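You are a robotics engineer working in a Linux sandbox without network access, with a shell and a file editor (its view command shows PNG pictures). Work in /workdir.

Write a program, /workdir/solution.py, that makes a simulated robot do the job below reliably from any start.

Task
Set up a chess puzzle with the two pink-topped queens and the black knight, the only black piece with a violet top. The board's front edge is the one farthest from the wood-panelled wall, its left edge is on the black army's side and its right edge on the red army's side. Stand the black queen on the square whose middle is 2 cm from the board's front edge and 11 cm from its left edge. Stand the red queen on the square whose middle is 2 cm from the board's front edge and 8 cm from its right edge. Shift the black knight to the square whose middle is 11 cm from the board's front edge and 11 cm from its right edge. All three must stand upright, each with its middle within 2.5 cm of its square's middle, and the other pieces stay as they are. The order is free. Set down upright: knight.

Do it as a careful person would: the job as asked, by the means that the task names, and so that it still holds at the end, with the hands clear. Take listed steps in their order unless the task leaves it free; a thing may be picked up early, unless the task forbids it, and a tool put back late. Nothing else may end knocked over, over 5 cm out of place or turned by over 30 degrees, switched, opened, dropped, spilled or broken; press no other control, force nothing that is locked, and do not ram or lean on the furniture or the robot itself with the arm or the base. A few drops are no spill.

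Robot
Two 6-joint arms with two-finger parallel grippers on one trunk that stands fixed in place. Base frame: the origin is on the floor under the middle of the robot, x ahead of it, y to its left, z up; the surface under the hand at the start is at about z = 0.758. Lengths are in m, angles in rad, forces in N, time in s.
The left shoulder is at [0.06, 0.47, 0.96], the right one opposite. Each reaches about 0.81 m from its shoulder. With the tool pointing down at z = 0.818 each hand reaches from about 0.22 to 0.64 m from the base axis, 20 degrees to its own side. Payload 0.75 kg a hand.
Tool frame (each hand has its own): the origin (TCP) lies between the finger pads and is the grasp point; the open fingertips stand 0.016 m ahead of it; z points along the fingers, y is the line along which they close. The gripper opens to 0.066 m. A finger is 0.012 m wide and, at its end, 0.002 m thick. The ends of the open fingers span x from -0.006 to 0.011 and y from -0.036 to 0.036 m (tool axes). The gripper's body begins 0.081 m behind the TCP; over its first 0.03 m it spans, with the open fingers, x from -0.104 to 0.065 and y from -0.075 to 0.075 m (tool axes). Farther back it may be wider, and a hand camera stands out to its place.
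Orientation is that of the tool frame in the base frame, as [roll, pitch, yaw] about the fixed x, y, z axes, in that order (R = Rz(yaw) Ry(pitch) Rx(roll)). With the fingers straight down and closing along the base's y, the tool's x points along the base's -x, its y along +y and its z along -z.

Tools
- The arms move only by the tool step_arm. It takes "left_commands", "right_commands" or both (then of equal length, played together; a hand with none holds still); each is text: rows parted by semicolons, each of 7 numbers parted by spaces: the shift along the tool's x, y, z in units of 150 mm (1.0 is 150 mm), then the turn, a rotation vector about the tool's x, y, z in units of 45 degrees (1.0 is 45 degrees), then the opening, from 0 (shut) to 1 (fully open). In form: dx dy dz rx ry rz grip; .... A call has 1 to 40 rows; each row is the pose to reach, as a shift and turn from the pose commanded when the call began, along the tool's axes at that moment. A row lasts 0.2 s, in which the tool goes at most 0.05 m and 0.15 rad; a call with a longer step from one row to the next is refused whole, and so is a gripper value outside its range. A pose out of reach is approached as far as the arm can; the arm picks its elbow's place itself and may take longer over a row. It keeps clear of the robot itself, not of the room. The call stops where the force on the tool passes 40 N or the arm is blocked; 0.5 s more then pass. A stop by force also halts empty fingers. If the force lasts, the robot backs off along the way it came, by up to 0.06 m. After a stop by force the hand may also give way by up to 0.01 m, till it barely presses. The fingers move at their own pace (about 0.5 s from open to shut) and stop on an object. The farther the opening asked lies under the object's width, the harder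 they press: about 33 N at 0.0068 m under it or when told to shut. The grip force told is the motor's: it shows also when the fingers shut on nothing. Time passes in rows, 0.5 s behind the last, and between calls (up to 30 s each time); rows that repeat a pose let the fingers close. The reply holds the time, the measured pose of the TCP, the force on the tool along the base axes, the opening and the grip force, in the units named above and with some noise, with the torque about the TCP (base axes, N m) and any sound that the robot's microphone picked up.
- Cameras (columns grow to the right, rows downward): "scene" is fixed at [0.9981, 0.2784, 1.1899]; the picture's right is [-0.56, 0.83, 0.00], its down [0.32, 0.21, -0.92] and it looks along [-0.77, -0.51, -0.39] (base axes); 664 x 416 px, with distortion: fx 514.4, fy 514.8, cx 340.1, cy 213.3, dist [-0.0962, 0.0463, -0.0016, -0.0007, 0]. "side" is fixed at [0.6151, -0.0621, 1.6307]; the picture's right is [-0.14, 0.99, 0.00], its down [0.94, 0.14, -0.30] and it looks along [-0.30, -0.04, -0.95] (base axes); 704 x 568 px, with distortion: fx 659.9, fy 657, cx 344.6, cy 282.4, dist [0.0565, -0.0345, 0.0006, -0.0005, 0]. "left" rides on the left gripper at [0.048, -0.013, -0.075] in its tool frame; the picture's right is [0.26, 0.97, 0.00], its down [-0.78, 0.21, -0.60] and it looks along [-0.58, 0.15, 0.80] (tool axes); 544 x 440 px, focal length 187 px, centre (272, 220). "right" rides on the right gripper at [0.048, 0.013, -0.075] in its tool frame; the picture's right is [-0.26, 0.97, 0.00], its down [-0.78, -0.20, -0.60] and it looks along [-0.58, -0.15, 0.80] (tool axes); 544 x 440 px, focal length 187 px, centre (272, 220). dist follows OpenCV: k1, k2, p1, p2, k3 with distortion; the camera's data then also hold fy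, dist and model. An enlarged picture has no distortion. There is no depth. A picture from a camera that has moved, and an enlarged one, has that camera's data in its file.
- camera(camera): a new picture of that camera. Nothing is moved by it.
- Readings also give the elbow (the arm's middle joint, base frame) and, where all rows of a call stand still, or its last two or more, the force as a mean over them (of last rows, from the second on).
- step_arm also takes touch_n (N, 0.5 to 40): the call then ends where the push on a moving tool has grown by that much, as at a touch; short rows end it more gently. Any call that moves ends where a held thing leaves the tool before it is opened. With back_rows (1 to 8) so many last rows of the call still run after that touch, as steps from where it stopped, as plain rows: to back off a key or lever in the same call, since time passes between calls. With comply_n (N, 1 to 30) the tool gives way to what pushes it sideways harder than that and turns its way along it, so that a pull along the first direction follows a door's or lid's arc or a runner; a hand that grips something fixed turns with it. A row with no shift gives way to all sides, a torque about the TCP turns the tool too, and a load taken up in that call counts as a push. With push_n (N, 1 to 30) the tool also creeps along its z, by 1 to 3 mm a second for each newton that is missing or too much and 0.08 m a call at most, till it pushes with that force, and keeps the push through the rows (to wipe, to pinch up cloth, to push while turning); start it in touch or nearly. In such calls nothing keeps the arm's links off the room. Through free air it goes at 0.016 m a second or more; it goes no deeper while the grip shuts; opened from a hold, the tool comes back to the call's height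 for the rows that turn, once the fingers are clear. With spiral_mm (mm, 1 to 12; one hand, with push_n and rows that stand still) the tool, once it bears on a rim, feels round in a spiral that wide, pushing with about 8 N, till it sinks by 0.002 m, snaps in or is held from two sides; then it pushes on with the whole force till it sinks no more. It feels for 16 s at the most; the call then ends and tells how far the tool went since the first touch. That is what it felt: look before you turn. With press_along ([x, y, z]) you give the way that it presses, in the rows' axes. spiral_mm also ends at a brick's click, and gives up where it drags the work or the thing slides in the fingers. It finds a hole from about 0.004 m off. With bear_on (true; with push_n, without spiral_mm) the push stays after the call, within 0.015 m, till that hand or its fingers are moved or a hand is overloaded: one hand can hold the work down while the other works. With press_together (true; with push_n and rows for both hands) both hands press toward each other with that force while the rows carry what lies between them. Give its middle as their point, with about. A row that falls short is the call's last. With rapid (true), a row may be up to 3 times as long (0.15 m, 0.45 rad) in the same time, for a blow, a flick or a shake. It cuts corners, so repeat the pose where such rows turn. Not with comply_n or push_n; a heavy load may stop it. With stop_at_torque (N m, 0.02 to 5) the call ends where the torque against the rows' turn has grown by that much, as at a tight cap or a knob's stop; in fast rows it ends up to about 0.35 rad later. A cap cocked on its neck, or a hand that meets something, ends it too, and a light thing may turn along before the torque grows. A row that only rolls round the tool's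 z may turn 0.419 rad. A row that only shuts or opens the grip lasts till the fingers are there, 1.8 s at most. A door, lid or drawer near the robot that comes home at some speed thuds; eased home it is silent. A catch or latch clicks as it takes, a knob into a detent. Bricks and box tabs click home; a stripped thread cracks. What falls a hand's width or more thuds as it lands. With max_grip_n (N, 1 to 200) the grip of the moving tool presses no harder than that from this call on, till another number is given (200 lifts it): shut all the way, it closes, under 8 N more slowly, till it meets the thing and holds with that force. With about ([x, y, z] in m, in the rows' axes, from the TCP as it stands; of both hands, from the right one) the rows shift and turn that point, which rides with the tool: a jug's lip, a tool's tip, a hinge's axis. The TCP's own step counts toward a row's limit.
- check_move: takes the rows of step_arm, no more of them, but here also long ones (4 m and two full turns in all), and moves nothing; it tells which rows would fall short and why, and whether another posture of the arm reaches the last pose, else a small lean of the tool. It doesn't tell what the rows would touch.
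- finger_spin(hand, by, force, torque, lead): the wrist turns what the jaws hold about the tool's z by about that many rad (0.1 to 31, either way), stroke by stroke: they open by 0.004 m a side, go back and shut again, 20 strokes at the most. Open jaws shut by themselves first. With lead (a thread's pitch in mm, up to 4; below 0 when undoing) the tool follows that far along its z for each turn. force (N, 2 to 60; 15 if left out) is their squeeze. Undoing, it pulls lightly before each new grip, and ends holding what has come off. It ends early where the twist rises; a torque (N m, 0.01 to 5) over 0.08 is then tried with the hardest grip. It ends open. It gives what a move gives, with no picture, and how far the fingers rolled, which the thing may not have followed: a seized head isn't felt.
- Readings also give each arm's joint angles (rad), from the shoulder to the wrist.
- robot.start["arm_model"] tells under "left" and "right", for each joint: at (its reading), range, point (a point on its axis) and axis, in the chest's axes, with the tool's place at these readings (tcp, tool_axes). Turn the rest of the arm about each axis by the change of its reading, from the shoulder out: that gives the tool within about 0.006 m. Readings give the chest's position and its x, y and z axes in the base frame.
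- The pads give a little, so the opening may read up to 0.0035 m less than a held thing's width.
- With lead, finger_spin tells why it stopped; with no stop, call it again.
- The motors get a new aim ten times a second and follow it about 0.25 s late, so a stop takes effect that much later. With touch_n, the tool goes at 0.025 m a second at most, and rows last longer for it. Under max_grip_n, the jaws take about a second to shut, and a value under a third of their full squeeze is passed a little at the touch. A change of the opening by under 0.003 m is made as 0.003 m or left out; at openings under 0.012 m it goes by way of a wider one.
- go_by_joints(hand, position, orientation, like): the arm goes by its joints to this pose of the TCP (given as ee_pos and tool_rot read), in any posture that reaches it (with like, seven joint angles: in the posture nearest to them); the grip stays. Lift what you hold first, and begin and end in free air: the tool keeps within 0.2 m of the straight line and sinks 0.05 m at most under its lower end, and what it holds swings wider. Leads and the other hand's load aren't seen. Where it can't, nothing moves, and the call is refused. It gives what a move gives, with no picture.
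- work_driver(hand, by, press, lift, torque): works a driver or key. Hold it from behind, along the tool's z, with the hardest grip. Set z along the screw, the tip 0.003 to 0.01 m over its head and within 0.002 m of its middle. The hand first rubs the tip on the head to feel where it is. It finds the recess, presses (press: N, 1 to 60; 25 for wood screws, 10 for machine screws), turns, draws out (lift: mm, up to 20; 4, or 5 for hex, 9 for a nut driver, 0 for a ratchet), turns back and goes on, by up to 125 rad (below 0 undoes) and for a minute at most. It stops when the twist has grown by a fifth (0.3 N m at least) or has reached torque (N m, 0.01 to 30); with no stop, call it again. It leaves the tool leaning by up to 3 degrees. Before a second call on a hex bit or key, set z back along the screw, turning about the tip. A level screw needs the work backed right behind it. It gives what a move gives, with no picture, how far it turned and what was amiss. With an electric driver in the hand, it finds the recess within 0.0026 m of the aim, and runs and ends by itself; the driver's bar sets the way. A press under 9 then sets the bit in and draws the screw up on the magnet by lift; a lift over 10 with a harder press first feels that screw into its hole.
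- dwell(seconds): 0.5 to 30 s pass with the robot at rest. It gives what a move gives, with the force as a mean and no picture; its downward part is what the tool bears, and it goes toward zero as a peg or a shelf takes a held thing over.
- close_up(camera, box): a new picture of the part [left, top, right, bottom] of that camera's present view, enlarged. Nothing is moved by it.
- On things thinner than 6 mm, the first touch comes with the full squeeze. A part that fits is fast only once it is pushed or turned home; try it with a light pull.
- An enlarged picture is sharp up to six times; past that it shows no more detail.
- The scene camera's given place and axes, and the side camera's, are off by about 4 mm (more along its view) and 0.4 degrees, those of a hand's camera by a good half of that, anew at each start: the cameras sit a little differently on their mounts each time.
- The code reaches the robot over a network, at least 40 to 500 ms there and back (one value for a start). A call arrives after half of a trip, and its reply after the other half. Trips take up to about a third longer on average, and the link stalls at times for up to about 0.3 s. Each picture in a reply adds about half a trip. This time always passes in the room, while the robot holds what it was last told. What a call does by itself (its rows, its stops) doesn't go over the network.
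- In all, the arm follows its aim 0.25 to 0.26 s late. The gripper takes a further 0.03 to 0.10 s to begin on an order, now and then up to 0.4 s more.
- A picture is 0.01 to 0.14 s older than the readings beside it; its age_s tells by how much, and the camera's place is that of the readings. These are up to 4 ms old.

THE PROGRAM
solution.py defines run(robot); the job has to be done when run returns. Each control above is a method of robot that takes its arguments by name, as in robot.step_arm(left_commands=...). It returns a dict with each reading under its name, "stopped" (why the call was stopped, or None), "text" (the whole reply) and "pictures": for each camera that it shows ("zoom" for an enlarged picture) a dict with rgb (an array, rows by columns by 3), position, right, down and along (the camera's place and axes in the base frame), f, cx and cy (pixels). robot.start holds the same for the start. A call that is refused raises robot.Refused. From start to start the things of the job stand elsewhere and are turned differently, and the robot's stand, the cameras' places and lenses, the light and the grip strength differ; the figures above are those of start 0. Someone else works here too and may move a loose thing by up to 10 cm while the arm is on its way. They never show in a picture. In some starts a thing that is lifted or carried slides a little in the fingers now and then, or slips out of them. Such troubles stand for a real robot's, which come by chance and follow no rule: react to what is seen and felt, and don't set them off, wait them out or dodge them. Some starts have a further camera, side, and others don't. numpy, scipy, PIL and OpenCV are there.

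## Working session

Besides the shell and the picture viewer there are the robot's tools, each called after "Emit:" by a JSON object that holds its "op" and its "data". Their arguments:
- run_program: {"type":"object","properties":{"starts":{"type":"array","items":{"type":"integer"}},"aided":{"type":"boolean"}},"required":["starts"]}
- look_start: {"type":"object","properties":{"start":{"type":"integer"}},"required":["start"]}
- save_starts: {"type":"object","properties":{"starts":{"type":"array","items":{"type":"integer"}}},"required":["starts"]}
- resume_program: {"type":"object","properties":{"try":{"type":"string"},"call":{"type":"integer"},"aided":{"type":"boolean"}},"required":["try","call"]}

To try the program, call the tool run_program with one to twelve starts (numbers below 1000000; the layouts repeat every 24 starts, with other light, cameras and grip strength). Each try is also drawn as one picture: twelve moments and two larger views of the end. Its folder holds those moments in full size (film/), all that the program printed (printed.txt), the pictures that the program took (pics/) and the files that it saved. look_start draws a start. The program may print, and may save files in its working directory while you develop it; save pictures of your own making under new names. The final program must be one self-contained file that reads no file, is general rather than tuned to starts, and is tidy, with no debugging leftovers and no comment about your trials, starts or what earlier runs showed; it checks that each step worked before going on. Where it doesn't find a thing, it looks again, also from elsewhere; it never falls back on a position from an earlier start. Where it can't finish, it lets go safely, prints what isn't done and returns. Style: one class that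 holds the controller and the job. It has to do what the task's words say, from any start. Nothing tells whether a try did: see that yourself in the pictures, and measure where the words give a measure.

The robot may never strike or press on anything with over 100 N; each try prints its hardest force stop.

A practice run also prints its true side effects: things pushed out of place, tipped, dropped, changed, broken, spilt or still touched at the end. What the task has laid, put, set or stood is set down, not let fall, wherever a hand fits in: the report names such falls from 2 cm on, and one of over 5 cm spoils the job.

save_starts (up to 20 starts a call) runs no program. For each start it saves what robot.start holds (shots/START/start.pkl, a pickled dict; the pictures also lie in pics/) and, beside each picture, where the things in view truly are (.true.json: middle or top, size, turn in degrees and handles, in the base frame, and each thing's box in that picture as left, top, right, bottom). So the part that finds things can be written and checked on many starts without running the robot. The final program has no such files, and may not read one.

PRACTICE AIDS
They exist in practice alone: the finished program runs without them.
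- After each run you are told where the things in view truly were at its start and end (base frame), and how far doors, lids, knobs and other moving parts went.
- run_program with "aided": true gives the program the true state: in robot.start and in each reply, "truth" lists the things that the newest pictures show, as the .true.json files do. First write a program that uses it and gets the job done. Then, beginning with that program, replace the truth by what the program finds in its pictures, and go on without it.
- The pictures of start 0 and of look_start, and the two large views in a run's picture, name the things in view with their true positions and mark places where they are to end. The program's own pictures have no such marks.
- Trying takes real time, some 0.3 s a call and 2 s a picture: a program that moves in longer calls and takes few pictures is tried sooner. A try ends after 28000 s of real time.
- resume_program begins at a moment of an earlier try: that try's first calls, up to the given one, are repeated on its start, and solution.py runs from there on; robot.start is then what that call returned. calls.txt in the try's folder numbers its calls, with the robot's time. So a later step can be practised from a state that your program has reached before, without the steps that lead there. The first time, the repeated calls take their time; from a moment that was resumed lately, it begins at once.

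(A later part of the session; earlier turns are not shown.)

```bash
        return np.array(cylinders)

    @staticmethod
    def room(spheres, cylinders):
        """The least distance from the spheres to the cylinders."""
        aside = np.linalg.norm(spheres[:, None, :2] - cylinders[:, :2], axis=-1) - cylinders[:, 3]
        above = spheres[:, 2:3] - cylinders[:, 2]
        distance = np.hypot(np.maximum(aside, 0), np.maximum(above, 0)) + np.minimum(np.maximum(aside, above), 0)
        return (distance - spheres[:, 3:]).min()

    def headroom(self, spheres, cylinders, margin):
        """How far the spheres can sink before they meet anything within the margin of them."""
        outside, heights = self.surfaces(spheres[:, :3])
        aside = np.linalg.norm(spheres[:, None, :2] - cylinders[:, :2], axis=-1) - cylinders[:, 3]
        near = np.hstack([outside, aside]) < spheres[:, 3:] + margin
        ground = np.where(near, np.r_[heights, cylinders[:, 2]], 0).max(1)
        return (spheres[:, 2] - spheres[:, 3] - ground).min()

    def pose_cost(self, p, R, gap, cylinders):
        """How awkward or cramped it is to work at this pose; infinite where it can't be done."""
        if not (self.reachable(p, R) and self.reachable(p + 0.045 * UP, R)):
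            return np.inf
        spheres = self.hand_spheres(p, R, gap)
        room = self.room(spheres, cylinders)
        if room < 0.0005 or self.headroom(spheres[spheres[:, 3] > 0.004], cylinders[:0], 0.003) < 0.001:
            return np.inf
        strain = max(0, self.stretch(p, R) - 0.565) / (FULL_REACH - 0.565)
        return 8 * np.exp(-room / 0.004) + 3 * strain ** 3 + 0.15 * self.wrist_angles(p, R)[1] ** 2

    def plan_upright(self, piece, spot):
        """Tool poses to take a standing piece and to stand it on a spot. Both lean alike."""
        kind, cylinders = piece.kind, self.obstacles(piece)
        gap, best = 2 * kind.radius + 0.014, (np.inf,)
        flats = np.pi / kind.corners * (2 - kind.corners % 2)
        square_on = bearing(piece.R[:, 0]) + np.pi / kind.corners + np.pi / 2
        for depth, penalty in ((0.018, 0), (0.013, 0.6), (0.009, 2)):
            for lean in np.radians(np.arange(0, 52, 3)):
                choices = []
                for point, taking in ((piece.p - depth * UP, True), (spot + (kind.height - depth) * UP, False)):
                    options = []
                    ahead = bearing(point - self.arm.shoulder)
                    for heading in ahead + wrap(square_on - ahead, np.pi / 30) + np.radians(np.arange(-120, 121, 6)):
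                        R = tool_axes(heading, lean)
                        cost = self.pose_cost(point - R @ PINCH, R, gap, cylinders)
                        options.append((cost + taking * 25 * wrap(heading - square_on, flats) ** 2, (point - R @ PINCH, R)))
                    choices.append(min(options, key=lambda option: option[0]))
                cost = choices[0][0] + choices[1][0] + penalty + 2 * lean ** 2
                if cost < best[0]:
                    best = (cost, SimpleNamespace(take=choices[0][1], put=choices[1][1], gap=gap, spot=spot, cost=cost))
        return best[1] if best[0] < np.inf else None

    def route(self, end):
        """Waypoints that carry the held piece to above a pose, round the other pieces and close over the ground."""
        start, piece = self.true_pose(), self.held.piece
        cylinders, best = self.obstacles(piece), (np.inf, None)
        rotation = turn_vector(end[1] @ start[1].T)
        detours = [anchor + 0.05 * turn(angle * UP) @ self.board[1][:, 0]
                   for anchor in (start[0], end[0]) for angle in np.arange(8) * np.pi / 4]
        for via in [(start[0] + end[0]) / 2] + detours:
            corners = np.array([start[0], via, end[0]]) * [1, 1, 0]
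            marks = np.r_[0, np.cumsum(np.linalg.norm(np.diff(corners, axis=0), axis=1) + 1e-9)]
            poses, heights, crowding = [], [], 0
            for part in np.linspace(0, 1, int(max(marks[-1] / 0.006, np.linalg.norm(rotation) / 0.08)) + 2):
                p = np.array([np.interp(part * marks[-1], marks, axis) for axis in corners.T])
                R = turn(part * rotation) @ start[1]
                spheres = np.vstack([self.hand_spheres(p, R, self.arm.gap),
                                     self.piece_spheres(piece.kind, p + R @ self.held.p, R @ self.held.R)])
                heights.append(CARRY_CLEARANCE - self.headroom(spheres, cylinders, 0.002))
                crowding += np.exp(-self.room(spheres + [0, 0, heights[-1], 0], cylinders) / 0.005)
                poses.append((p, R))
            heights = maximum_filter1d(heights, 5, mode="nearest")
            poses = [(p + height * UP, R) for (p, R), height in zip(poses, heights)]
            cost = marks[-1] + 5 * heights.max() + 2 * heights.mean() + 0.03 * crowding
            cost += 50 * max(0, max(self.stretch(*pose) for pose in poses) - FULL_REACH)
            if cost < best[0]:
                best = (cost, poses)
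        return best[1]

    # ------------------------------------------------------------------ handling a piece

    def measure_standing(self, piece):
        self.register_hand()
        if not self.fit_top(piece, self.look_closely(piece.p, 0.024), (0.006, 0.006, 0.001), 0.004):
            raise RuntimeError("the piece is not where it was seen before")

    def measure_held(self):
        """See how the piece sits in the fingers."""
        held = self.held
        piece = held.piece
        p, R = self.true_pose()
        piece.p, piece.R = p + R @ held.p, R @ held.R
        if not self.fit_top(piece, self.look_closely(piece.p, 0.024), (0.005, 0.005, 0.005), 0.15):
            raise RuntimeError("the piece is not seen in the fingers")
        held.p, held.R = R.T @ (piece.p - p), R.T @ piece.R

    def pick(self, piece, plan):
        R = plan.take[1]
        offset = plan.take[0] - piece.p
        self.arm.opening = plan.gap
        self.move((piece.p + offset + 0.032 * UP, R), step=0.01)
        self.measure_standing(piece)
        self.home_in(piece.p + offset + 0.028 * UP, R)
        self.move((piece.p + offset + 0.008 * UP, R), step=0.006)
        self.measure_standing(piece)
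        self.home_in(piece.p + offset, R)
        self.set_opening(0.0, max_grip_n=GRIP_FORCE)
        if not 0.012 < self.arm.gap < 0.024:
            raise RuntimeError("the fingers did not close on the piece")
        p, R = self.true_pose()
        self.held = SimpleNamespace(piece=piece, p=R.T @ (piece.p - p), R=R.T @ piece.R)
        self.measure_held()
        self.move((p + CARRY_CLEARANCE * UP, R), step=0.005, fine=True)
        self.measure_held()

    def landing(self, plan):
        """The tool's pose at which the held piece stands on the plan's spot."""
        held, R = self.held, plan.put[1]
        axis = R @ held.R[:, 2]
        R = turn(unit(np.cross(axis, UP)) * np.arccos(min(1, axis[2]))) @ R
        return plan.spot + held.piece.kind.height * UP - R @ held.p, R

    def place(self, plan):
        piece = self.held.piece
        self.move(*self.route(self.landing(plan)), step=0.012)
        for height in (0.005, -0.001):
            self.measure_held()
            self.register_hand()
            p, R = self.true_pose()
            piece.p, piece.R = p + R @ self.held.p, R @ self.held.R
            foot = piece.p - piece.kind.height * piece.R[:, 2]
            self.move((p + plan.spot - foot + height * UP, R), step=0.003, fine=True, touching=height < 0)
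        self.measure_held()
        self.held = None
        self.set_opening(plan.gap)
        p, R = self.true_pose()
        self.move((p + 0.012 * UP, R), step=0.005, fine=True)
        self.move((p + 0.04 * UP, R), step=0.008)
        piece.p, piece.R = plan.spot + piece.kind.height * UP, turn(bearing(piece.R[:, 0]) * UP)
        self.measure_standing(piece)

    # ------------------------------------------------------------------ the job

    def goal(self, name):
        """The middle of the square that the task's measures name."""
        return self.from_board(self.squares[np.linalg.norm(self.squares[:, :2] - GOALS[name], axis=1).argmin()])

    def run(self):
        for side in ("left", "right"):
            self.arm = self.arms[side]
            self.take_command()
            self.park()
        self.survey()
        for name in GOALS:
            piece = self.named[name]
            plan = self.plan_upright(piece, self.goal(name))
            self.travel(plan.take[0] + 0.045 * UP, plan.take[1])
            self.measure_standing(piece)
            plan = self.plan_upright(piece, self.goal(name))
            self.pick(piece, plan)
            self.place(plan)
        self.park()


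def run(robot):
    ChessPuzzle(robot).run()
E
cat > src/z_debug.py <<'E'


# ---- development wrapper
import pickle as _pk, time as _tm, traceback as _tb
np.set_printoptions(precision=1, suppress=True, linewidth=200)
_F = None
def _log(*a): print(*a, file=_F, flush=True)
class _Rec:
    def __init__(s, robot):
        s._r = robot; s.start = robot.start; s.Refused = robot.Refused; s.calls = []; s.truth = robot.start.get('truth', []); s.t = 0
        if NOSIDE: s.start['pictures'].pop('side', None)
    def __getattr__(s, name):
        def call(**k):
            r = getattr(s._r, name)(**k); s.truth = r.get('truth', []); s.t = r.get('t', s.t)
            small = dict(r, pictures={n: dict(p, rgb=cv2.imencode('.png', p['rgb'])[1]) for n, p in r['pictures'].items()})
            s.calls.append((name, k, small))
            if r.get('stopped'): _log('   STOP', len(s.calls), r['stopped'])
            for l in r['text'].split('\n'):
                if 'sound' in l or 'heard' in l: _log('   SOUND', l)
            return r
        return call
def _tr(s, piece):
    m = s.middle(piece); c = [t for t in s.robot.truth if t['name'] == 'chess ' + piece.kind.name]
    out = 'mid %s tilt %.1f' % (m * 1000, np.degrees(np.arccos(min(1, piece.R[2, 2]))))
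    if c:
        t = min(c, key=lambda t: np.linalg.norm(t['centre'] - m)); out += ' | err %s true tilt %s' % ((m - t['centre']) * 1000, t['tilt'])
    return out
def _pose(s, P):
    p, R = P; return '%s hd %.0f lean %.0f str %.0f' % (p * 1000, np.degrees(bearing(R[:, 1])) - 90, np.degrees(np.arctan2(-R[2, 0], -R[2, 2])), s.stretch(p, R) * 1000)
def _plan(s, a, r): return r and 'take %s put %s cost %.1f gap %.0f' % (_pose(s, r.take), _pose(s, r.put), r.cost, r.gap * 1000)
_SHOW = dict(
    move=lambda s, a, r: '%s err %s gap %.1f' % (_pose(s, a[-1]), (s.true_pose()[0] - a[-1][0]) * 1000, s.arm.gap * 1000),
    register=lambda s, a, r: r and '%s %s %s' % (a[0].name, r[0][:3] * 1000, np.degrees(r[0][3:])),
    fit_top=lambda s, a, r: '%s %s' % (r, _tr(s, a[0])),
    measure_held=lambda s, a, r: s.held and '%s axis %s' % (s.held.p * 1000, s.held.R[:, 2] * 100),
    set_opening=lambda s, a, r: 'gap %.1f' % (s.arm.gap * 1000),
    calibrate_mount=lambda s, a, r: '%s %s' % (r, s.arm.mount[0] * 1000),
    plan_upright=_plan, plan_lying=_plan,
    route=lambda s, a, r: r and 'n %d z %s' % (len(r), np.array([p[2] for p, _ in r[::4]]) * 1000),
    survey=lambda s, a, r: 'board %s yaw %.1f mat %.0f n %d off %s ' % (s.board[0] * 1000, np.degrees(bearing(s.board[1][:, 0])), s.mat_front * 1000, len(s.pieces), s.arm.offsets * 1000) + ''.join('\n     %s %s' % (n, _tr(s, p)) for n, p in s.named.items()),
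    locate=lambda s, a, r: '%s %s' % (a[0], _tr(s, s.named[a[0]])),
    fit_lying=lambda s, a, r: '%s %s' % (r, _tr(s, a[0])),
)
def _wrap(name, show):
    f = getattr(ChessPuzzle, name, None)
    if f is None: return
    def g(s, *a, **k):
        t = _tm.process_time()
        try: r = f(s, *a, **k)
        except RuntimeError as e:
            _log(len(s.robot.calls), name, 'RAISED', e); raise
        dt = _tm.process_time() - t
        _log(len(s.robot.calls), name, ' '.join(x for x in k if k[x] is True), show(s, a, r), '(%.1fs)' % dt if dt > 1 else ''); return r
    setattr(ChessPuzzle, name, g)
for _n, _s in _SHOW.items(): _wrap(_n, _s)
def run(robot):
    global _F
    _F = open('log.txt', 'w'); rec = _Rec(robot); job = JOB(rec)
    try: job.run()
    except Exception as e:
        _log(_tb.format_exc()[-900:]); print('CRASH', repr(e))
        for c in rec.start['pictures']: rec.camera(camera=c)
    finally: _pk.dump((rec.start, rec.calls), open('calls.pkl', 'wb'))
JOB = ChessPuzzle
E
cat > build.sh <<'E'
#!/bin/bash
# usage: build.sh [final|side|noside] [extra file]
cd /workdir; cat src/[a-e]_*.py > dev/core.py; cp dev/core.py solution.py
if [ "$1" != final ]; then cat src/z_debug.py >> solution.py; [ "$1" = noside ] && echo "NOSIDE = True" >> solution.py || echo "NOSIDE = False" >> solution.py; [ -n "$2" ] && cat $2 >> solution.py; fi
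python3 -c "import ast;ast.parse(open('/workdir/solution.py').read())"
E
chmod +x build.sh; ./build.sh noside; cat > dev/t1.py <<'E'
import sys,time; sys.path.insert(0,'dev')
from common import *; from core import *
np.set_printoptions(precision=1)
for s in range(40):
    d=load(s); T=truth(s); j=ChessPuzzle(SimpleNamespace(start=d))
    e5=np.array([t for t in T if t['name']=='chess square e5'][0]['top']); line='%d '%s
    for cam in('scene','side'):
        j.pieces=[]; v=j.fixed[cam]; t=time.time(); r=j.match_board(v)
        ok=j.board_from(v)
        line+=f" | {cam} {r and (r[0]-e5-[.021,0,0])*1000} {ok} "
        if ok:
            j.mat_front=-0.2; j.pieces=[p for k in KINDS.values() for p in j.standing([v],k)]; o=j.orient_board([v])
            line+=f"{(j.board[0]-e5-[.021,0,0])*1000} {np.degrees(bearing(j.board[1][:,0])):.1f} {len(j.pieces)} {o}"
    print(line)
E
time python3 dev/t1.py
```

```text
0  | scene [-1.4  7.6  2. ] True [1.8 8.2 3.2] -135.0 29 True | side [ -0.4  -1.6 -38. ] True [-2.3  3.6 -3.3] 45.0 26 False
1  | scene [-13.1   2.7   2. ] True [-9.5  5.1  4. ] -135.1 25 True | side [  6.6  -6.2 -18. ] True [0.3 3.5 7.4] 45.1 31 False
2  | scene [-20.6  -7.9 -18. ] True [-2.3 -1.7 -3.5] -134.7 27 True | side [  0.9  -4.7 -18. ] True [-3.9  0.4 -0.7] 45.0 31 False
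3  | scene None False  | side [ -1.9  -6.1 -38. ] True [ 2.3  5.  -1.5] 44.9 27 False
4  | scene [-22.6 -15.7 -18. ] True [-6.9 -3.6 -6.4] -135.0 27 True | side [ 11.8  -3.4 -18. ] True [0.2 1.6 3.1] 45.1 28 False
5  | scene [-14.6 -14.6 -18. ] True [ 0.3  3.8 -1.4] -134.8 30 True | side [  3.8  -2.3 -18. ] True [-0.3 -0.9 -0.3] 44.8 31 False
6  | scene [0.3 5.3 2. ] True [-4.7 -0.9 -2.2] -135.0 25 True | side [-2.7  3.3  2. ] True [-3.8  3.  -0.3] 45.3 27 False
7  | scene [1.7 0.4 2. ] True [ 3.  -0.1  2.9] -135.0 26 True | side [  4.7  -5.5 -18. ] True [-1.6 -0.   1.7] 45.1 31 False
8  | scene [ -8.8 -18.2 -18. ] True [13.   5.2 -1.8] -134.6 25 True | side [  2.7   2.3 -18. ] True [-4.4  2.7  0.9] 45.1 30 False
9  | scene [ -8.3 -20.3   2. ] True [-1.  -5.4 11.7] -135.0 24 True | side [ 10.5   4.2 -18. ] True [ 0.7  4.1 -1. ] 44.9 29 False
10  | scene [-0.7 10.   2. ] False  | side [ 10.3  -1.5 -18. ] True [ 3.7 -1.2  3. ] 44.6 30 False
11  | scene [-0.4  3.2  2. ] True [2.3 4.2 3. ] -134.9 27 True | side [  8.2  -4.3 -18. ] True [-0.7  1.4  0.7] 44.9 29 False
12  | scene [ -9.2 -10.7   2. ] False  | side [  9.7   2.1 -18. ] True [-0.1  3.4  1.6] 45.1 30 False
13  | scene [ -8.8 -19.6 -18. ] True [-1.8  0.6 -2.5] -134.9 28 True | side [-1.2  3.9  2. ] True [-1.3  3.4  3.7] 45.0 26 False
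14  | scene [  4.8 -11.    2. ] False  | side [-0.1  3.5  2. ] True [-0.9  4.   4.8] 45.3 23 False
15  | scene [-12.3  -7.6 -18. ] True [ 3.2  2.4 -6.3] -134.9 27 True | side [  9.5   9.2 -18. ] True [ 1.2 11.1  2.4] 45.0 31 False
16  | scene [-5.7  7.1  2. ] False  | side [-1.3  2.7  2. ] True [-0.5  2.6  3.3] 45.1 31 False
17  | scene [-7.   9.2  2. ] True [-5.1  8.5  2.6] -135.2 25 True | side [1.4 0.6 2. ] True [-1.6  2.   5.3] 44.9 30 False
18  | scene [-2.8 16.   2. ] False  | side [ 10.9   1.5 -18. ] True [-1.3  4.6  3.7] 45.3 28 False
19  | scene [-48.7  62.4   2. ] False  | side [-25.9  25.1 -18. ] False 
20  | scene None False  | side [ 11.8   0.2 -18. ] True [4.2 4.8 0.9] 44.8 30 False
21  | scene [-18.2  -4.5 -18. ] True [ 2.2  6.  -2.6] -134.9 26 True | side [  5.1   4.7 -18. ] True [-4.3  5.  -0.2] 45.3 24 False
22  | scene [-1.3  3.4  2. ] True [-2.9  1.4  0.9] -135.5 28 True | side [-21.3  24.4 -18. ] False 
23  | scene [-10.8  -3.    2. ] True [-5.8  0.2  4.9] -134.8 26 True | side [ -0.8  -0.8 -18. ] True [-1.8  3.3  3.4] 44.9 30 False
24  | scene [ -0.1 -19.3   2. ] False  | side [-2.   1.7  2. ] True [-3.1  3.   3. ] 44.9 31 False
25  | scene [-4.3 -9.9  2. ] True [-2.2 -1.1  6.1] -135.2 23 True | side [-2.7  1.6  2. ] True [-1.7  0.6  4.4] 45.1 24 False
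26  | scene [-1.4 14.8  2. ] False  | side [ -3.5  -2.5 -18. ] True [-9.3  1.8 -2.9] 44.8 31 False
27  | scene [-4.5  0.5  2. ] True [0.6 7.6 8.3] -135.0 23 True | side [-20.1  21.7 -18. ] False 
28  | scene [ -5.6 -10.6 -18. ] True [ 4.3  4.7 -5.5] -134.8 29 True | side [  9.5   3.8 -18. ] True [0.7 3.7 1.3] 45.0 26 False
29  | scene None False  | side [-19.7  21.3 -18. ] True [-21.   21.4  11.1] 134.8 23 False
30  | scene [ -4.5 -13.1 -18. ] False  | side [  5.9   0.8 -18. ] True [-2.1  4.3 -2.9] 45.2 30 False
31  | scene [12.6  2.3  2. ] True [11.1  1.1  0.9] -134.9 28 True | side [  0.1   2.5 -18. ] True [-4.2  3.6  3. ] 45.0 31 False
32  | scene [-16.1 -17.3 -18. ] True [0.4 3.7 0.5] -135.1 28 True | side [  2.7   1.7 -18. ] True [ 2.6  2.5 -2.2] 45.1 24 False
33  | scene [-2.5  0.3  2. ] True [3.4 3.1 5.7] -135.1 29 True | side [  6.8   0.7 -38. ] True [ 1.5 -1.2 -0.6] 44.8 24 False
34  | scene [ 2.3 -2.6  2. ] True [ 3.4 -2.5  2.5] -134.4 27 True | side [ -0.3   3.3 -18. ] True [-1.   3.4 -3.1] 44.9 23 False
35  | scene [-24.   -3.8 -18. ] True [-3.4 -1.6 -1.3] -134.6 25 True | side [ -1.8   4.8 -18. ] True [-2.9  3.3  0.7] 45.2 21 False
36  | scene [-17.9 -16.2 -18. ] True [ 5.8  2.4 -0.8] -134.7 27 True | side [ -0.3   3.2 -18. ] True [0.1 5.8 1.1] 45.0 24 False
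37  | scene [-4.9  7.4  2. ] True [-2.8  3.3 -0.6] -134.8 15 True | side [  7.6   6.3 -18. ] True [3.  7.7 0.1] 45.0 31 False
38  | scene [-0.7  5.   2. ] True [0.7 4.3 2.9] -135.3 26 True | side [-2.5  5.6  2. ] True [-3.2  7.4  1.2] 45.1 31 False
39  | scene [-2.8 -1.5  2. ] True [2.3 3.7 7.4] -135.2 27 True | side [  4.3  -2.  -18. ] True [4.2 2.2 5. ] 45.3 26 False
real	2m31.873s
user	2m31.264s
sys	0m0.591s
```

```bash
cd /workdir && cat build.sh && wc -l src/*.py && cat src/a_head.py src/b_arm.py
```

```text
#!/bin/bash
# usage: build.sh [final|side|noside] [extra file]
cd /workdir; cat src/[a-e]_*.py > dev/core.py; cp dev/core.py solution.py
if [ "$1" != final ]; then cat src/z_debug.py >> solution.py; [ "$1" = noside ] && echo "NOSIDE = True" >> solution.py || echo "NOSIDE = False" >> solution.py; [ -n "$2" ] && cat $2 >> solution.py; fi
python3 -c "import ast;ast.parse(open('/workdir/solution.py').read())"
  159 src/a_head.py
  241 src/b_arm.py
  306 src/c_cam.py
  179 src/d_pieces.py
  192 src/e_job.py
   64 src/z_debug.py
 1141 total
"""Set up the chess puzzle: both queens onto the board, the black knight onto its new square.

The board's squares serve as a calibration target for all cameras. That gives the true pose of
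the hand, which the motors read only roughly, and a map of the pieces, found by their coloured
tops. Each piece is measured again just before it is gripped, while it is held and after it has
been set down; one that was moved or has slipped is looked for and taken again.

Poses are pairs (p, R) in the base frame. The board's frame has its origin in the middle of the
playing surface, x toward the red army (right) and y toward the back edge. A piece's frame has
its origin in the middle of its top, z from foot to top and x toward a corner.
"""
from types import SimpleNamespace

import cv2
import numpy as np
from scipy.ndimage import maximum_filter1d
from scipy.optimize import least_squares
from scipy.spatial.transform import Rotation

UP = np.array([0.0, 0.0, 1.0])

# The folding board. Its halves lie a seam apart; each has its own pitch and shift of the files.
BOARD_HALF = 0.1235
BOARD_THICKNESS = 0.020
MAT_THICKNESS = 0.018
SQUARE = 0.028
HALF_SEAM = 0.0017
FILES_OF_HALF = {-1: (0.02819, -0.0018), 1: (0.02796, 0.0)}

# Where the task wants each piece, in the board's frame.
GOALS = {
    "black knight": (BOARD_HALF - 0.11, 0.11 - BOARD_HALF),
    "black queen": (0.11 - BOARD_HALF, 0.02 - BOARD_HALF),
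    "red queen": (BOARD_HALF - 0.08, 0.02 - BOARD_HALF),
}
GOAL_TOLERANCE = 0.012

# The pieces are prisms; low and high bound the hue, saturation and value of their tops.
KINDS = {
    name: SimpleNamespace(name=name, low=low, high=high, height=height, corners=corners, radius=radius)
    for name, low, high, height, corners, radius in (
        ("pawn", (125, 0.50, 0.20), (172, 1.00, 1), 0.0297, 12, 0.0092),
        ("rook", (190, 0.55, 0.35), (221, 1.00, 1), 0.0352, 4, 0.0133),
        ("knight", (228, 0.45, 0.22), (262, 1.00, 1), 0.0404, 5, 0.0110),
        ("bishop", (48, 0.62, 0.40), (68, 1.00, 1), 0.0404, 8, 0.0103),
        ("queen", (285, 0.15, 0.35), (340, 0.64, 1), 0.0460, 6, 0.0104),
        ("king", (336, 0.65, 0.42), (352, 1.00, 1), 0.0510, 8, 0.0101),
    )
}

# The hand, in tool axes. The fingers converge, so they pinch close to their ends.
PINCH = np.array([0.003, 0.0, 0.0125])
FULL_GAP = 0.066
GRIP_FORCE = 20.0
# Straight stretches of a finger's outline as its hand's camera sees it; y counts from the pad.
FINGER_OUTLINE = np.array([
    [[0.0080, 0.0032, 0.0137], [0.0145, 0.0169, -0.0181]],
    [[-0.0018, -0.0001, 0.0153], [0.0077, 0.0, 0.0155]],
    [[-0.0119, 0.0027, -0.0123], [-0.0018, -0.0001, 0.0153]],
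])
# Spheres (x, y, z, radius) round the camera, the bracket opposite, the motor and the rail.
HAND_BODY = np.array(
    [[0.054, 0.0145, -0.083, 0.014], [0.034, 0.0145, -0.088, 0.010], [-0.097, 0, -0.125, 0.036],
     [-0.050, 0, -0.135, 0.020], [-0.005, 0, -0.130, 0.038], [0, 0, -0.190, 0.040]]
    + [[x, y, -0.094, 0.016] for x in (-0.013, 0.013) for y in np.linspace(-0.064, 0.064, 7)]
)

# The arm: which of the seven readings are joints, and how far the wrist is taken from the shoulder.
JOINTS = [0, 1, 3, 4, 5, 6]
EASY_REACH = 0.578
FULL_REACH = 0.598
# The joints' motion that stretches the arm; near full reach it hardly moves the tool.
STRETCH = np.array([0.0, -1.0, 2.0, 0.0, -1.0, 0.0])

TRAVEL_HEIGHT = 0.10
CARRY_CLEARANCE = 0.014


def turn(vector):
    """The rotation matrix of a rotation vector."""
    return cv2.Rodrigues(np.asarray(vector, float))[0]


def turn_vector(matrix):
    return Rotation.from_matrix(matrix).as_rotvec()


def unit(vectors):
    return vectors / (np.linalg.norm(vectors, axis=-1, keepdims=True) + 1e-12)


def wrap(angle, period=2 * np.pi):
    return (angle + period / 2) % period - period / 2


def bearing(vector):
    return np.arctan2(vector[1], vector[0])


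def tool_axes(heading, lean):
    """The tool with its fingers leaning from straight down toward the heading, closing level."""
    return turn(heading * UP) @ turn([0, -lean, 0]) @ np.diag([-1.0, 1.0, -1.0])


def project(view, points):
    """Pixels of points; those behind the camera land far outside the picture."""
    local = (points - view.p) @ view.R
    return local[..., :2] / np.maximum(local[..., 2:], 1e-6) * view.focus + view.centre


def rays(view, pixels):
    flat = (np.asarray(pixels, float) - view.centre) / view.focus
    return unit(np.concatenate([flat, np.ones_like(flat[..., :1])], -1) @ view.R.T)


def on_level(view, pixels, z):
    """Where the rays of these pixels meet the height z."""
    ray = rays(view, pixels)
    return view.p + ray * (z - view.p[2]) / np.minimum(ray[..., 2:], -1e-3)


def sample(image, pixels):
    """The image's values at these pixels, zero outside it."""
    shape = pixels.shape[:-1]
    grid = np.clip(pixels, -1e4, 1e4).reshape(-1, shape[-1], 2).astype(np.float32)
    return cv2.remap(image, grid, None, cv2.INTER_LINEAR).reshape(*shape, *image.shape[2:])


def steepest_rise(profiles):
    """Where each row rises most steeply, from -1 (its start) to 1 (its end)."""
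    slope = np.gradient(cv2.GaussianBlur(profiles, (0, 1), 1.5), axis=1)
    row, last = np.arange(len(slope)), slope.shape[1] - 1
    peak = np.clip(slope.argmax(1), 1, last - 1)
    before, at, after = slope[row, peak - 1], slope[row, peak], slope[row, peak + 1]
    peak = peak + np.clip(0.5 * (before - after) / np.minimum(before - 2 * at + after, -1e-6), -1, 1)
    return 2 * peak / last - 1


class ChessPuzzle:
    """The controller and the job. A step that didn't work raises RuntimeError."""

    def __init__(self, robot):
        self.robot = robot
        self.random = np.random.default_rng(0)
        self.arms = {side: self.make_arm(side) for side in ("left", "right")}
        self.arm = self.arms["right"]
        self.read(robot.start)
        for side, arm in self.arms.items():
            camera = self.make_view(robot.start["pictures"][side], side)
            arm.mount = (arm.R.T @ (camera.p - arm.p), arm.R.T @ camera.R)
        self.fixed = {name: self.make_view(picture, name)
                      for name, picture in robot.start["pictures"].items() if name not in self.arms}
        self.squares, self.light, self.edges, self.edge_normals = self.board_pattern()
        self.board = None
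        self.mat_front = None
        self.pieces = []
        self.named = {}
        self.held = None

    # ------------------------------------------------------------------ kinematics

    def make_arm(self, side):
        start = self.robot.start
        model = start["arm_model"][side]
        chest, chest_axes = np.array(start["chest position"]), np.array(start["chest axes"])
        points = chest + np.array(model["point"])[JOINTS] @ chest_axes
        tcp = chest + np.array(model["tcp"]) @ chest_axes
        # The readings' error is modelled by offsets of the joints, of the tool and of the base.
        spread = np.r_[0.015, 0.01, 0.01, 0.05, 0.03, 0.04, [0.002] * 3, [0.01] * 3, [0.005] * 3, [0.008] * 3]
        return SimpleNamespace(
            side=side, zero=np.array(model["at"])[JOINTS], points=points, tcp=tcp, shoulder=points[1],
            axes=unit(np.array(model["axis"])[JOINTS] @ chest_axes),
            tool=turn(turn_vector((np.array(model["tool_axes"]) @ chest_axes).T)),
            hand_length=np.linalg.norm(tcp - points[4]),
            length=np.linalg.norm(points[2] - points[1]) + np.linalg.norm(points[4] - points[2]),
            offsets=np.zeros(18), offset_cov=np.diag(spread ** 2), lag_bias=np.zeros(6),
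            command=None, opening=FULL_GAP, calibrated=False)

    def read(self, reply):
        """Take over a reply's readings; the tool's pose refines the coarsely told joint angles."""
        weight = np.array([6, 6, 6, 1.5, 1.5, 1.5])
        for side, arm in self.arms.items():
            arm.p = np.array(reply[f"{side}_ee_pos"])
            arm.R = Rotation.from_euler("xyz", reply[f"{side}_tool_rot"]).as_matrix()
            arm.gap = reply[f"{side}_finger_gap"]
            q = np.array(reply[f"{side}_joint angles"])[JOINTS]
            p, R, jacobian = self.forward(arm, q)
            rows = jacobian * weight[:, None]
            miss = weight * np.r_[arm.p - p, turn_vector(arm.R @ R.T)]
            arm.q = q + np.linalg.solve(rows.T @ rows + np.eye(6), rows.T @ miss)

    @staticmethod
    def forward(arm, q):
        """The tool's pose as it would be read at the joint angles q, and its Jacobian."""
        R, shift, axes, points = np.eye(3), np.zeros(3), [], []
        for axis, point, angle in zip(arm.axes, arm.points, q - arm.zero):
            axes.append(R @ axis)
            points.append(R @ point + shift)
            step = turn(axis * angle)
            shift = shift + R @ (point - step @ point)
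            R = R @ step
        p = R @ arm.tcp + shift
        return p, R @ arm.tool, np.hstack([np.cross(axes, p - np.array(points)), axes]).T

    def error_model(self, q):
        """The read pose at q, and the matrix that takes the offsets to the tool's shift and turn."""
        p, R, jacobian = self.forward(self.arm, q)
        return p, R, np.hstack([jacobian, np.kron(np.eye(2), R), np.eye(6)])

    def true_pose(self, q=None):
        """Where the tool truly is, now or at the joint angles q."""
        p, R, model = self.error_model(self.arm.q if q is None else q)
        error = model @ self.arm.offsets
        return p + error[:3], turn(error[3:]) @ R

    def inverse(self, p, R, q, fine=False):
        """Joint angles near q for a true pose. A fine move spares the shoulder, which sticks most."""
        weight = np.array([1, 1, 1, 0.03, 0.03, 0.03] if fine else [1, 1, 1, 0.2, 0.2, 0.2])
        q = q.copy()
        for _ in range(60):
            at, axes = self.true_pose(q)
            rows = self.forward(self.arm, q)[2] * weight[:, None] * [1, not fine, 1, 1, 1, 1]
            miss = weight * np.r_[p - at, turn_vector(R @ axes.T)]
            step = np.linalg.solve(rows.T @ rows + 1e-5 * np.eye(6), rows.T @ miss)
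            q += step * min(1, 0.15 / (np.abs(step).max() + 1e-12))
            if np.abs(step).max() < 1e-4:
                break
        return q

    def wrist(self, p, R):
        """From the shoulder to the wrist, with the tool at this pose."""
        return p - self.arm.hand_length * R[:, 2] - self.arm.shoulder

    def wrist_angles(self, p, R):
        """How far the wrist is bent and the tool is rolled at this pose."""
        wrist = self.wrist(p, R)
        sag = np.arccos(min(1, np.linalg.norm(wrist) / self.arm.length))
        forearm = turn(sag * unit(np.cross(UP, wrist))) @ unit(wrist)
        hinge = np.cross(forearm, R[:, 2])
        return np.arccos(forearm @ R[:, 2]), np.arctan2(hinge @ R[:, 0], hinge @ R[:, 1])

    def stretch(self, p, R):
        """How far the motors have to take the wrist from the shoulder for this true pose."""
        offsets = self.arm.offsets
        wrist = self.wrist(p, R)
        sag = np.arccos(min(1, np.linalg.norm(wrist) / self.arm.length))
        slant = R @ offsets[9:12] + offsets[15:]
        wrist += self.arm.hand_length * np.cross(slant, R[:, 2]) - R @ offsets[6:9] - offsets[12:15]
        return np.linalg.norm(wrist) + offsets[2] * self.arm.length * np.sin(sag) / 2

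    def reachable(self, p, R, limit=FULL_REACH):
        if not 0.27 < self.stretch(p, R) <= limit:
            return False
        bend, roll = self.wrist_angles(p, R)
        return 0.3 < bend < 2.1 and abs(roll) < 2.85

    # ------------------------------------------------------------------ motion

    def lag(self, q, sense):
        """How far gravity and friction leave each joint off its aim when it last went in this sense."""
        p, R, _ = self.forward(self.arm, q)
        lever = np.linalg.norm(self.wrist(p, R)[:2])
        sag = np.array([0, 0.0515 * lever, 0.007, 0, 0, 0])
        friction = np.array([0.0033, 0.009 + 0.024 * lever, 0.0072, 0.0035, 0.0037, 0.004])
        return sag - sense * friction + self.arm.lag_bias

    def learn_lag(self, surprise, sliding):
        """Correct the lag from the joints that were sliding when a move ended."""
        cov = 16 * np.outer(STRETCH, STRETCH) + np.eye(6)
        gain = cov[:, sliding] @ np.linalg.inv(cov[np.ix_(sliding, sliding)] + np.eye(sliding.sum()))
        self.arm.lag_bias = np.clip(self.arm.lag_bias + gain @ surprise[sliding], -0.03, 0.03)

    def send(self, poses, **options):
        """Command these poses, a row each, and tell whether the call ran to its end."""
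        arm = self.arm
        origin, axes = arm.command
        rows = [np.r_[axes.T @ (p - origin) / 0.15, turn_vector(axes.T @ R) / (np.pi / 4), arm.opening / FULL_GAP]
                for p, R in poses]
        text = "; ".join(" ".join(f"{number:.6f}" for number in row) for row in rows)
        reply = self.robot.step_arm(**{f"{arm.side}_commands": text}, **options)
        self.read(reply)
        arm.command = (arm.p, arm.R) if reply["stopped"] else poses[-1]
        if self.held and (arm.gap < 0.010 or "left the" in (reply["stopped"] or "")):
            raise RuntimeError("the piece slipped out of the fingers")
        return not reply["stopped"]

    def follow(self, path, touching=False):
        """Take the joints along a path, aiming past it by their lag; at its end they are eased."""
        arm = self.arm
        sense, settled, reversed_at, aims = np.zeros(6), arm.q, arm.q, []
        for q in path:
            going = np.abs(q - settled) > 0.0008
            new_sense = np.where(going, np.sign(q - settled), sense)
            reversed_at = np.where(new_sense != sense, settled, reversed_at)
            sense, settled = new_sense, np.where(going, q, settled)
            if not aims:
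                aims.append(arm.q - self.lag(arm.q, sense))
            aims.append(q - self.lag(q, sense))
        aims += [aims[-1], path[-1] - self.lag(path[-1], 0.3 * sense)]
        poses = [arm.command]
        for aim in aims:
            poses += self.between(poses[-1], self.forward(arm, aim)[:2], 0.045, 0.14)
        for first in range(1, len(poses), 40):
            if not self.send(poses[first:first + 40]):
                return False
        sliding = (arm.q - reversed_at) * sense > 0.004
        if sliding.any() and not touching:
            self.learn_lag(arm.q - path[-1], sliding)
        return True

    @staticmethod
    def between(start, end, step, angle):
        """Evenly spaced poses after start, up to end."""
        shift, rotation = end[0] - start[0], turn_vector(end[1] @ start[1].T)
        count = int(max(np.linalg.norm(shift) / step, np.linalg.norm(rotation) / angle)) + 1
        return [(start[0] + part * shift, turn(part * rotation) @ start[1])
                for part in np.arange(1, count + 1) / count]

    def joint_path(self, waypoints, step, fine):
        """Joint angles, a set for each row, that take the tool through the waypoints and slow it at the ends."""
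        poses = [self.true_pose()]
        for waypoint in waypoints:
            poses += self.between(poses[-1], waypoint, 0.008, 0.08)
        path, rows = [self.arm.q], [0.0]
        for (before, _), (p, R) in zip(poses, poses[1:]):
            excess = max(0, self.stretch(p, R) - FULL_REACH - 0.002)
            path.append(self.inverse(p - excess * unit(self.wrist(p, R)), R, path[-1], fine))
            swing = np.abs(path[-1] - path[-2]) / [0.06, 0.05, 0.07, 0.1, 0.1, 0.12]
            rows.append(rows[-1] + max(np.linalg.norm(p - before) / step, swing.max(), 1e-6))
        pace = np.cumsum(np.r_[0.5, np.ones(int(rows[-1])), 0.5])
        return np.array([np.interp(pace / pace[-1] * rows[-1], rows, joint) for joint in np.transpose(path)]).T

    def move(self, *waypoints, step=0.02, fine=False, touching=False):
        """Move the tool through true poses. Friction alone can trip a stop, so one stop is followed by a slow try."""
        if self.follow(self.joint_path(waypoints, step, fine), touching) or touching:
            return
        here = self.true_pose()[0]
        nearest = int(np.argmin([np.linalg.norm(p - here) for p, _ in waypoints]))
        if not self.follow(self.joint_path(waypoints[nearest:], min(step, 0.006), fine)):
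            raise RuntimeError("the arm is blocked")

    def home_in(self, p, R, tolerance=0.0012):
        """Bring the tool the last few millimetres to p."""
        for _ in range(3):
            if np.linalg.norm(self.true_pose()[0] - p) < tolerance:
                return
            self.move((p, R), step=0.005, fine=True)

    def raised(self, p, R):
        """This pose, lifted if need be so that the whole hand passes over every piece."""
        body = self.hand_spheres(p, R, FULL_GAP)
        lowest = min((body[:, 2] - body[:, 3]).min() + 0.016, p[2])
        return p + UP * max(0, self.board[0][2] + TRAVEL_HEIGHT - lowest), R

    def travel(self, p, R):
        """Take the empty hand up, over and down to a pose, rolling it the way its wrist allows."""
        start, end = self.raised(*self.true_pose()), self.raised(p, R)
        waypoints = [start, end, (p, R)]
        if abs(self.wrist_angles(*start)[1] - self.wrist_angles(*end)[1]) > 2.4:
            middle = (start[0] + end[0]) / 2
            waypoints.insert(1, self.raised(*self.viewpoint(middle, 0.03)))
        self.move(*waypoints)

    def viewpoint(self, target, distance, swing=0.0):
        """The most upright easy pose that points at a target from this far, swung off the arm's direction."""
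        for share in (1, 0.5, 0):
            heading = bearing(target - self.arm.shoulder) + share * swing
            for lean in np.radians(np.arange(0, 46, 3)):
                R = tool_axes(heading, lean)
                p = target - distance * R[:, 2]
                if self.reachable(p, R, EASY_REACH):
                    return p, R
        excess = max(0, self.stretch(p, R) - EASY_REACH)
        return p - excess * unit(self.wrist(p, R) * [1, 1, 0]), R

    def set_opening(self, gap, **options):
        self.arm.opening = gap
        self.send([self.arm.command] * 3, **options)

    def take_command(self):
        """Rise a little by the joints, which makes the commanded pose known exactly."""
        arm = self.arm
        arm.command = (arm.p + 0.01 * UP, arm.R)
        try:
            reply = self.robot.go_by_joints(
                hand=arm.side, position=arm.command[0].tolist(), like=np.insert(arm.q, 2, 0).tolist(),
                orientation=Rotation.from_matrix(arm.R).as_euler("xyz").tolist())
        except self.robot.Refused:
            arm.command = (arm.p, arm.R)
        else:
            self.read(reply)

    def park(self):
        """Draw the hand back and up, clear of the work and of the other arm."""
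        shoulder = self.arm.shoulder
        heading = -np.sign(shoulder[1]) * 0.75
        p = shoulder + [0.30 * np.cos(heading), 0.30 * np.sin(heading), 0.15]
        lifted = [self.raised(*self.true_pose())] if self.board else []
        self.move(*lifted, (p, tool_axes(heading, 0.15)), step=0.03)
```

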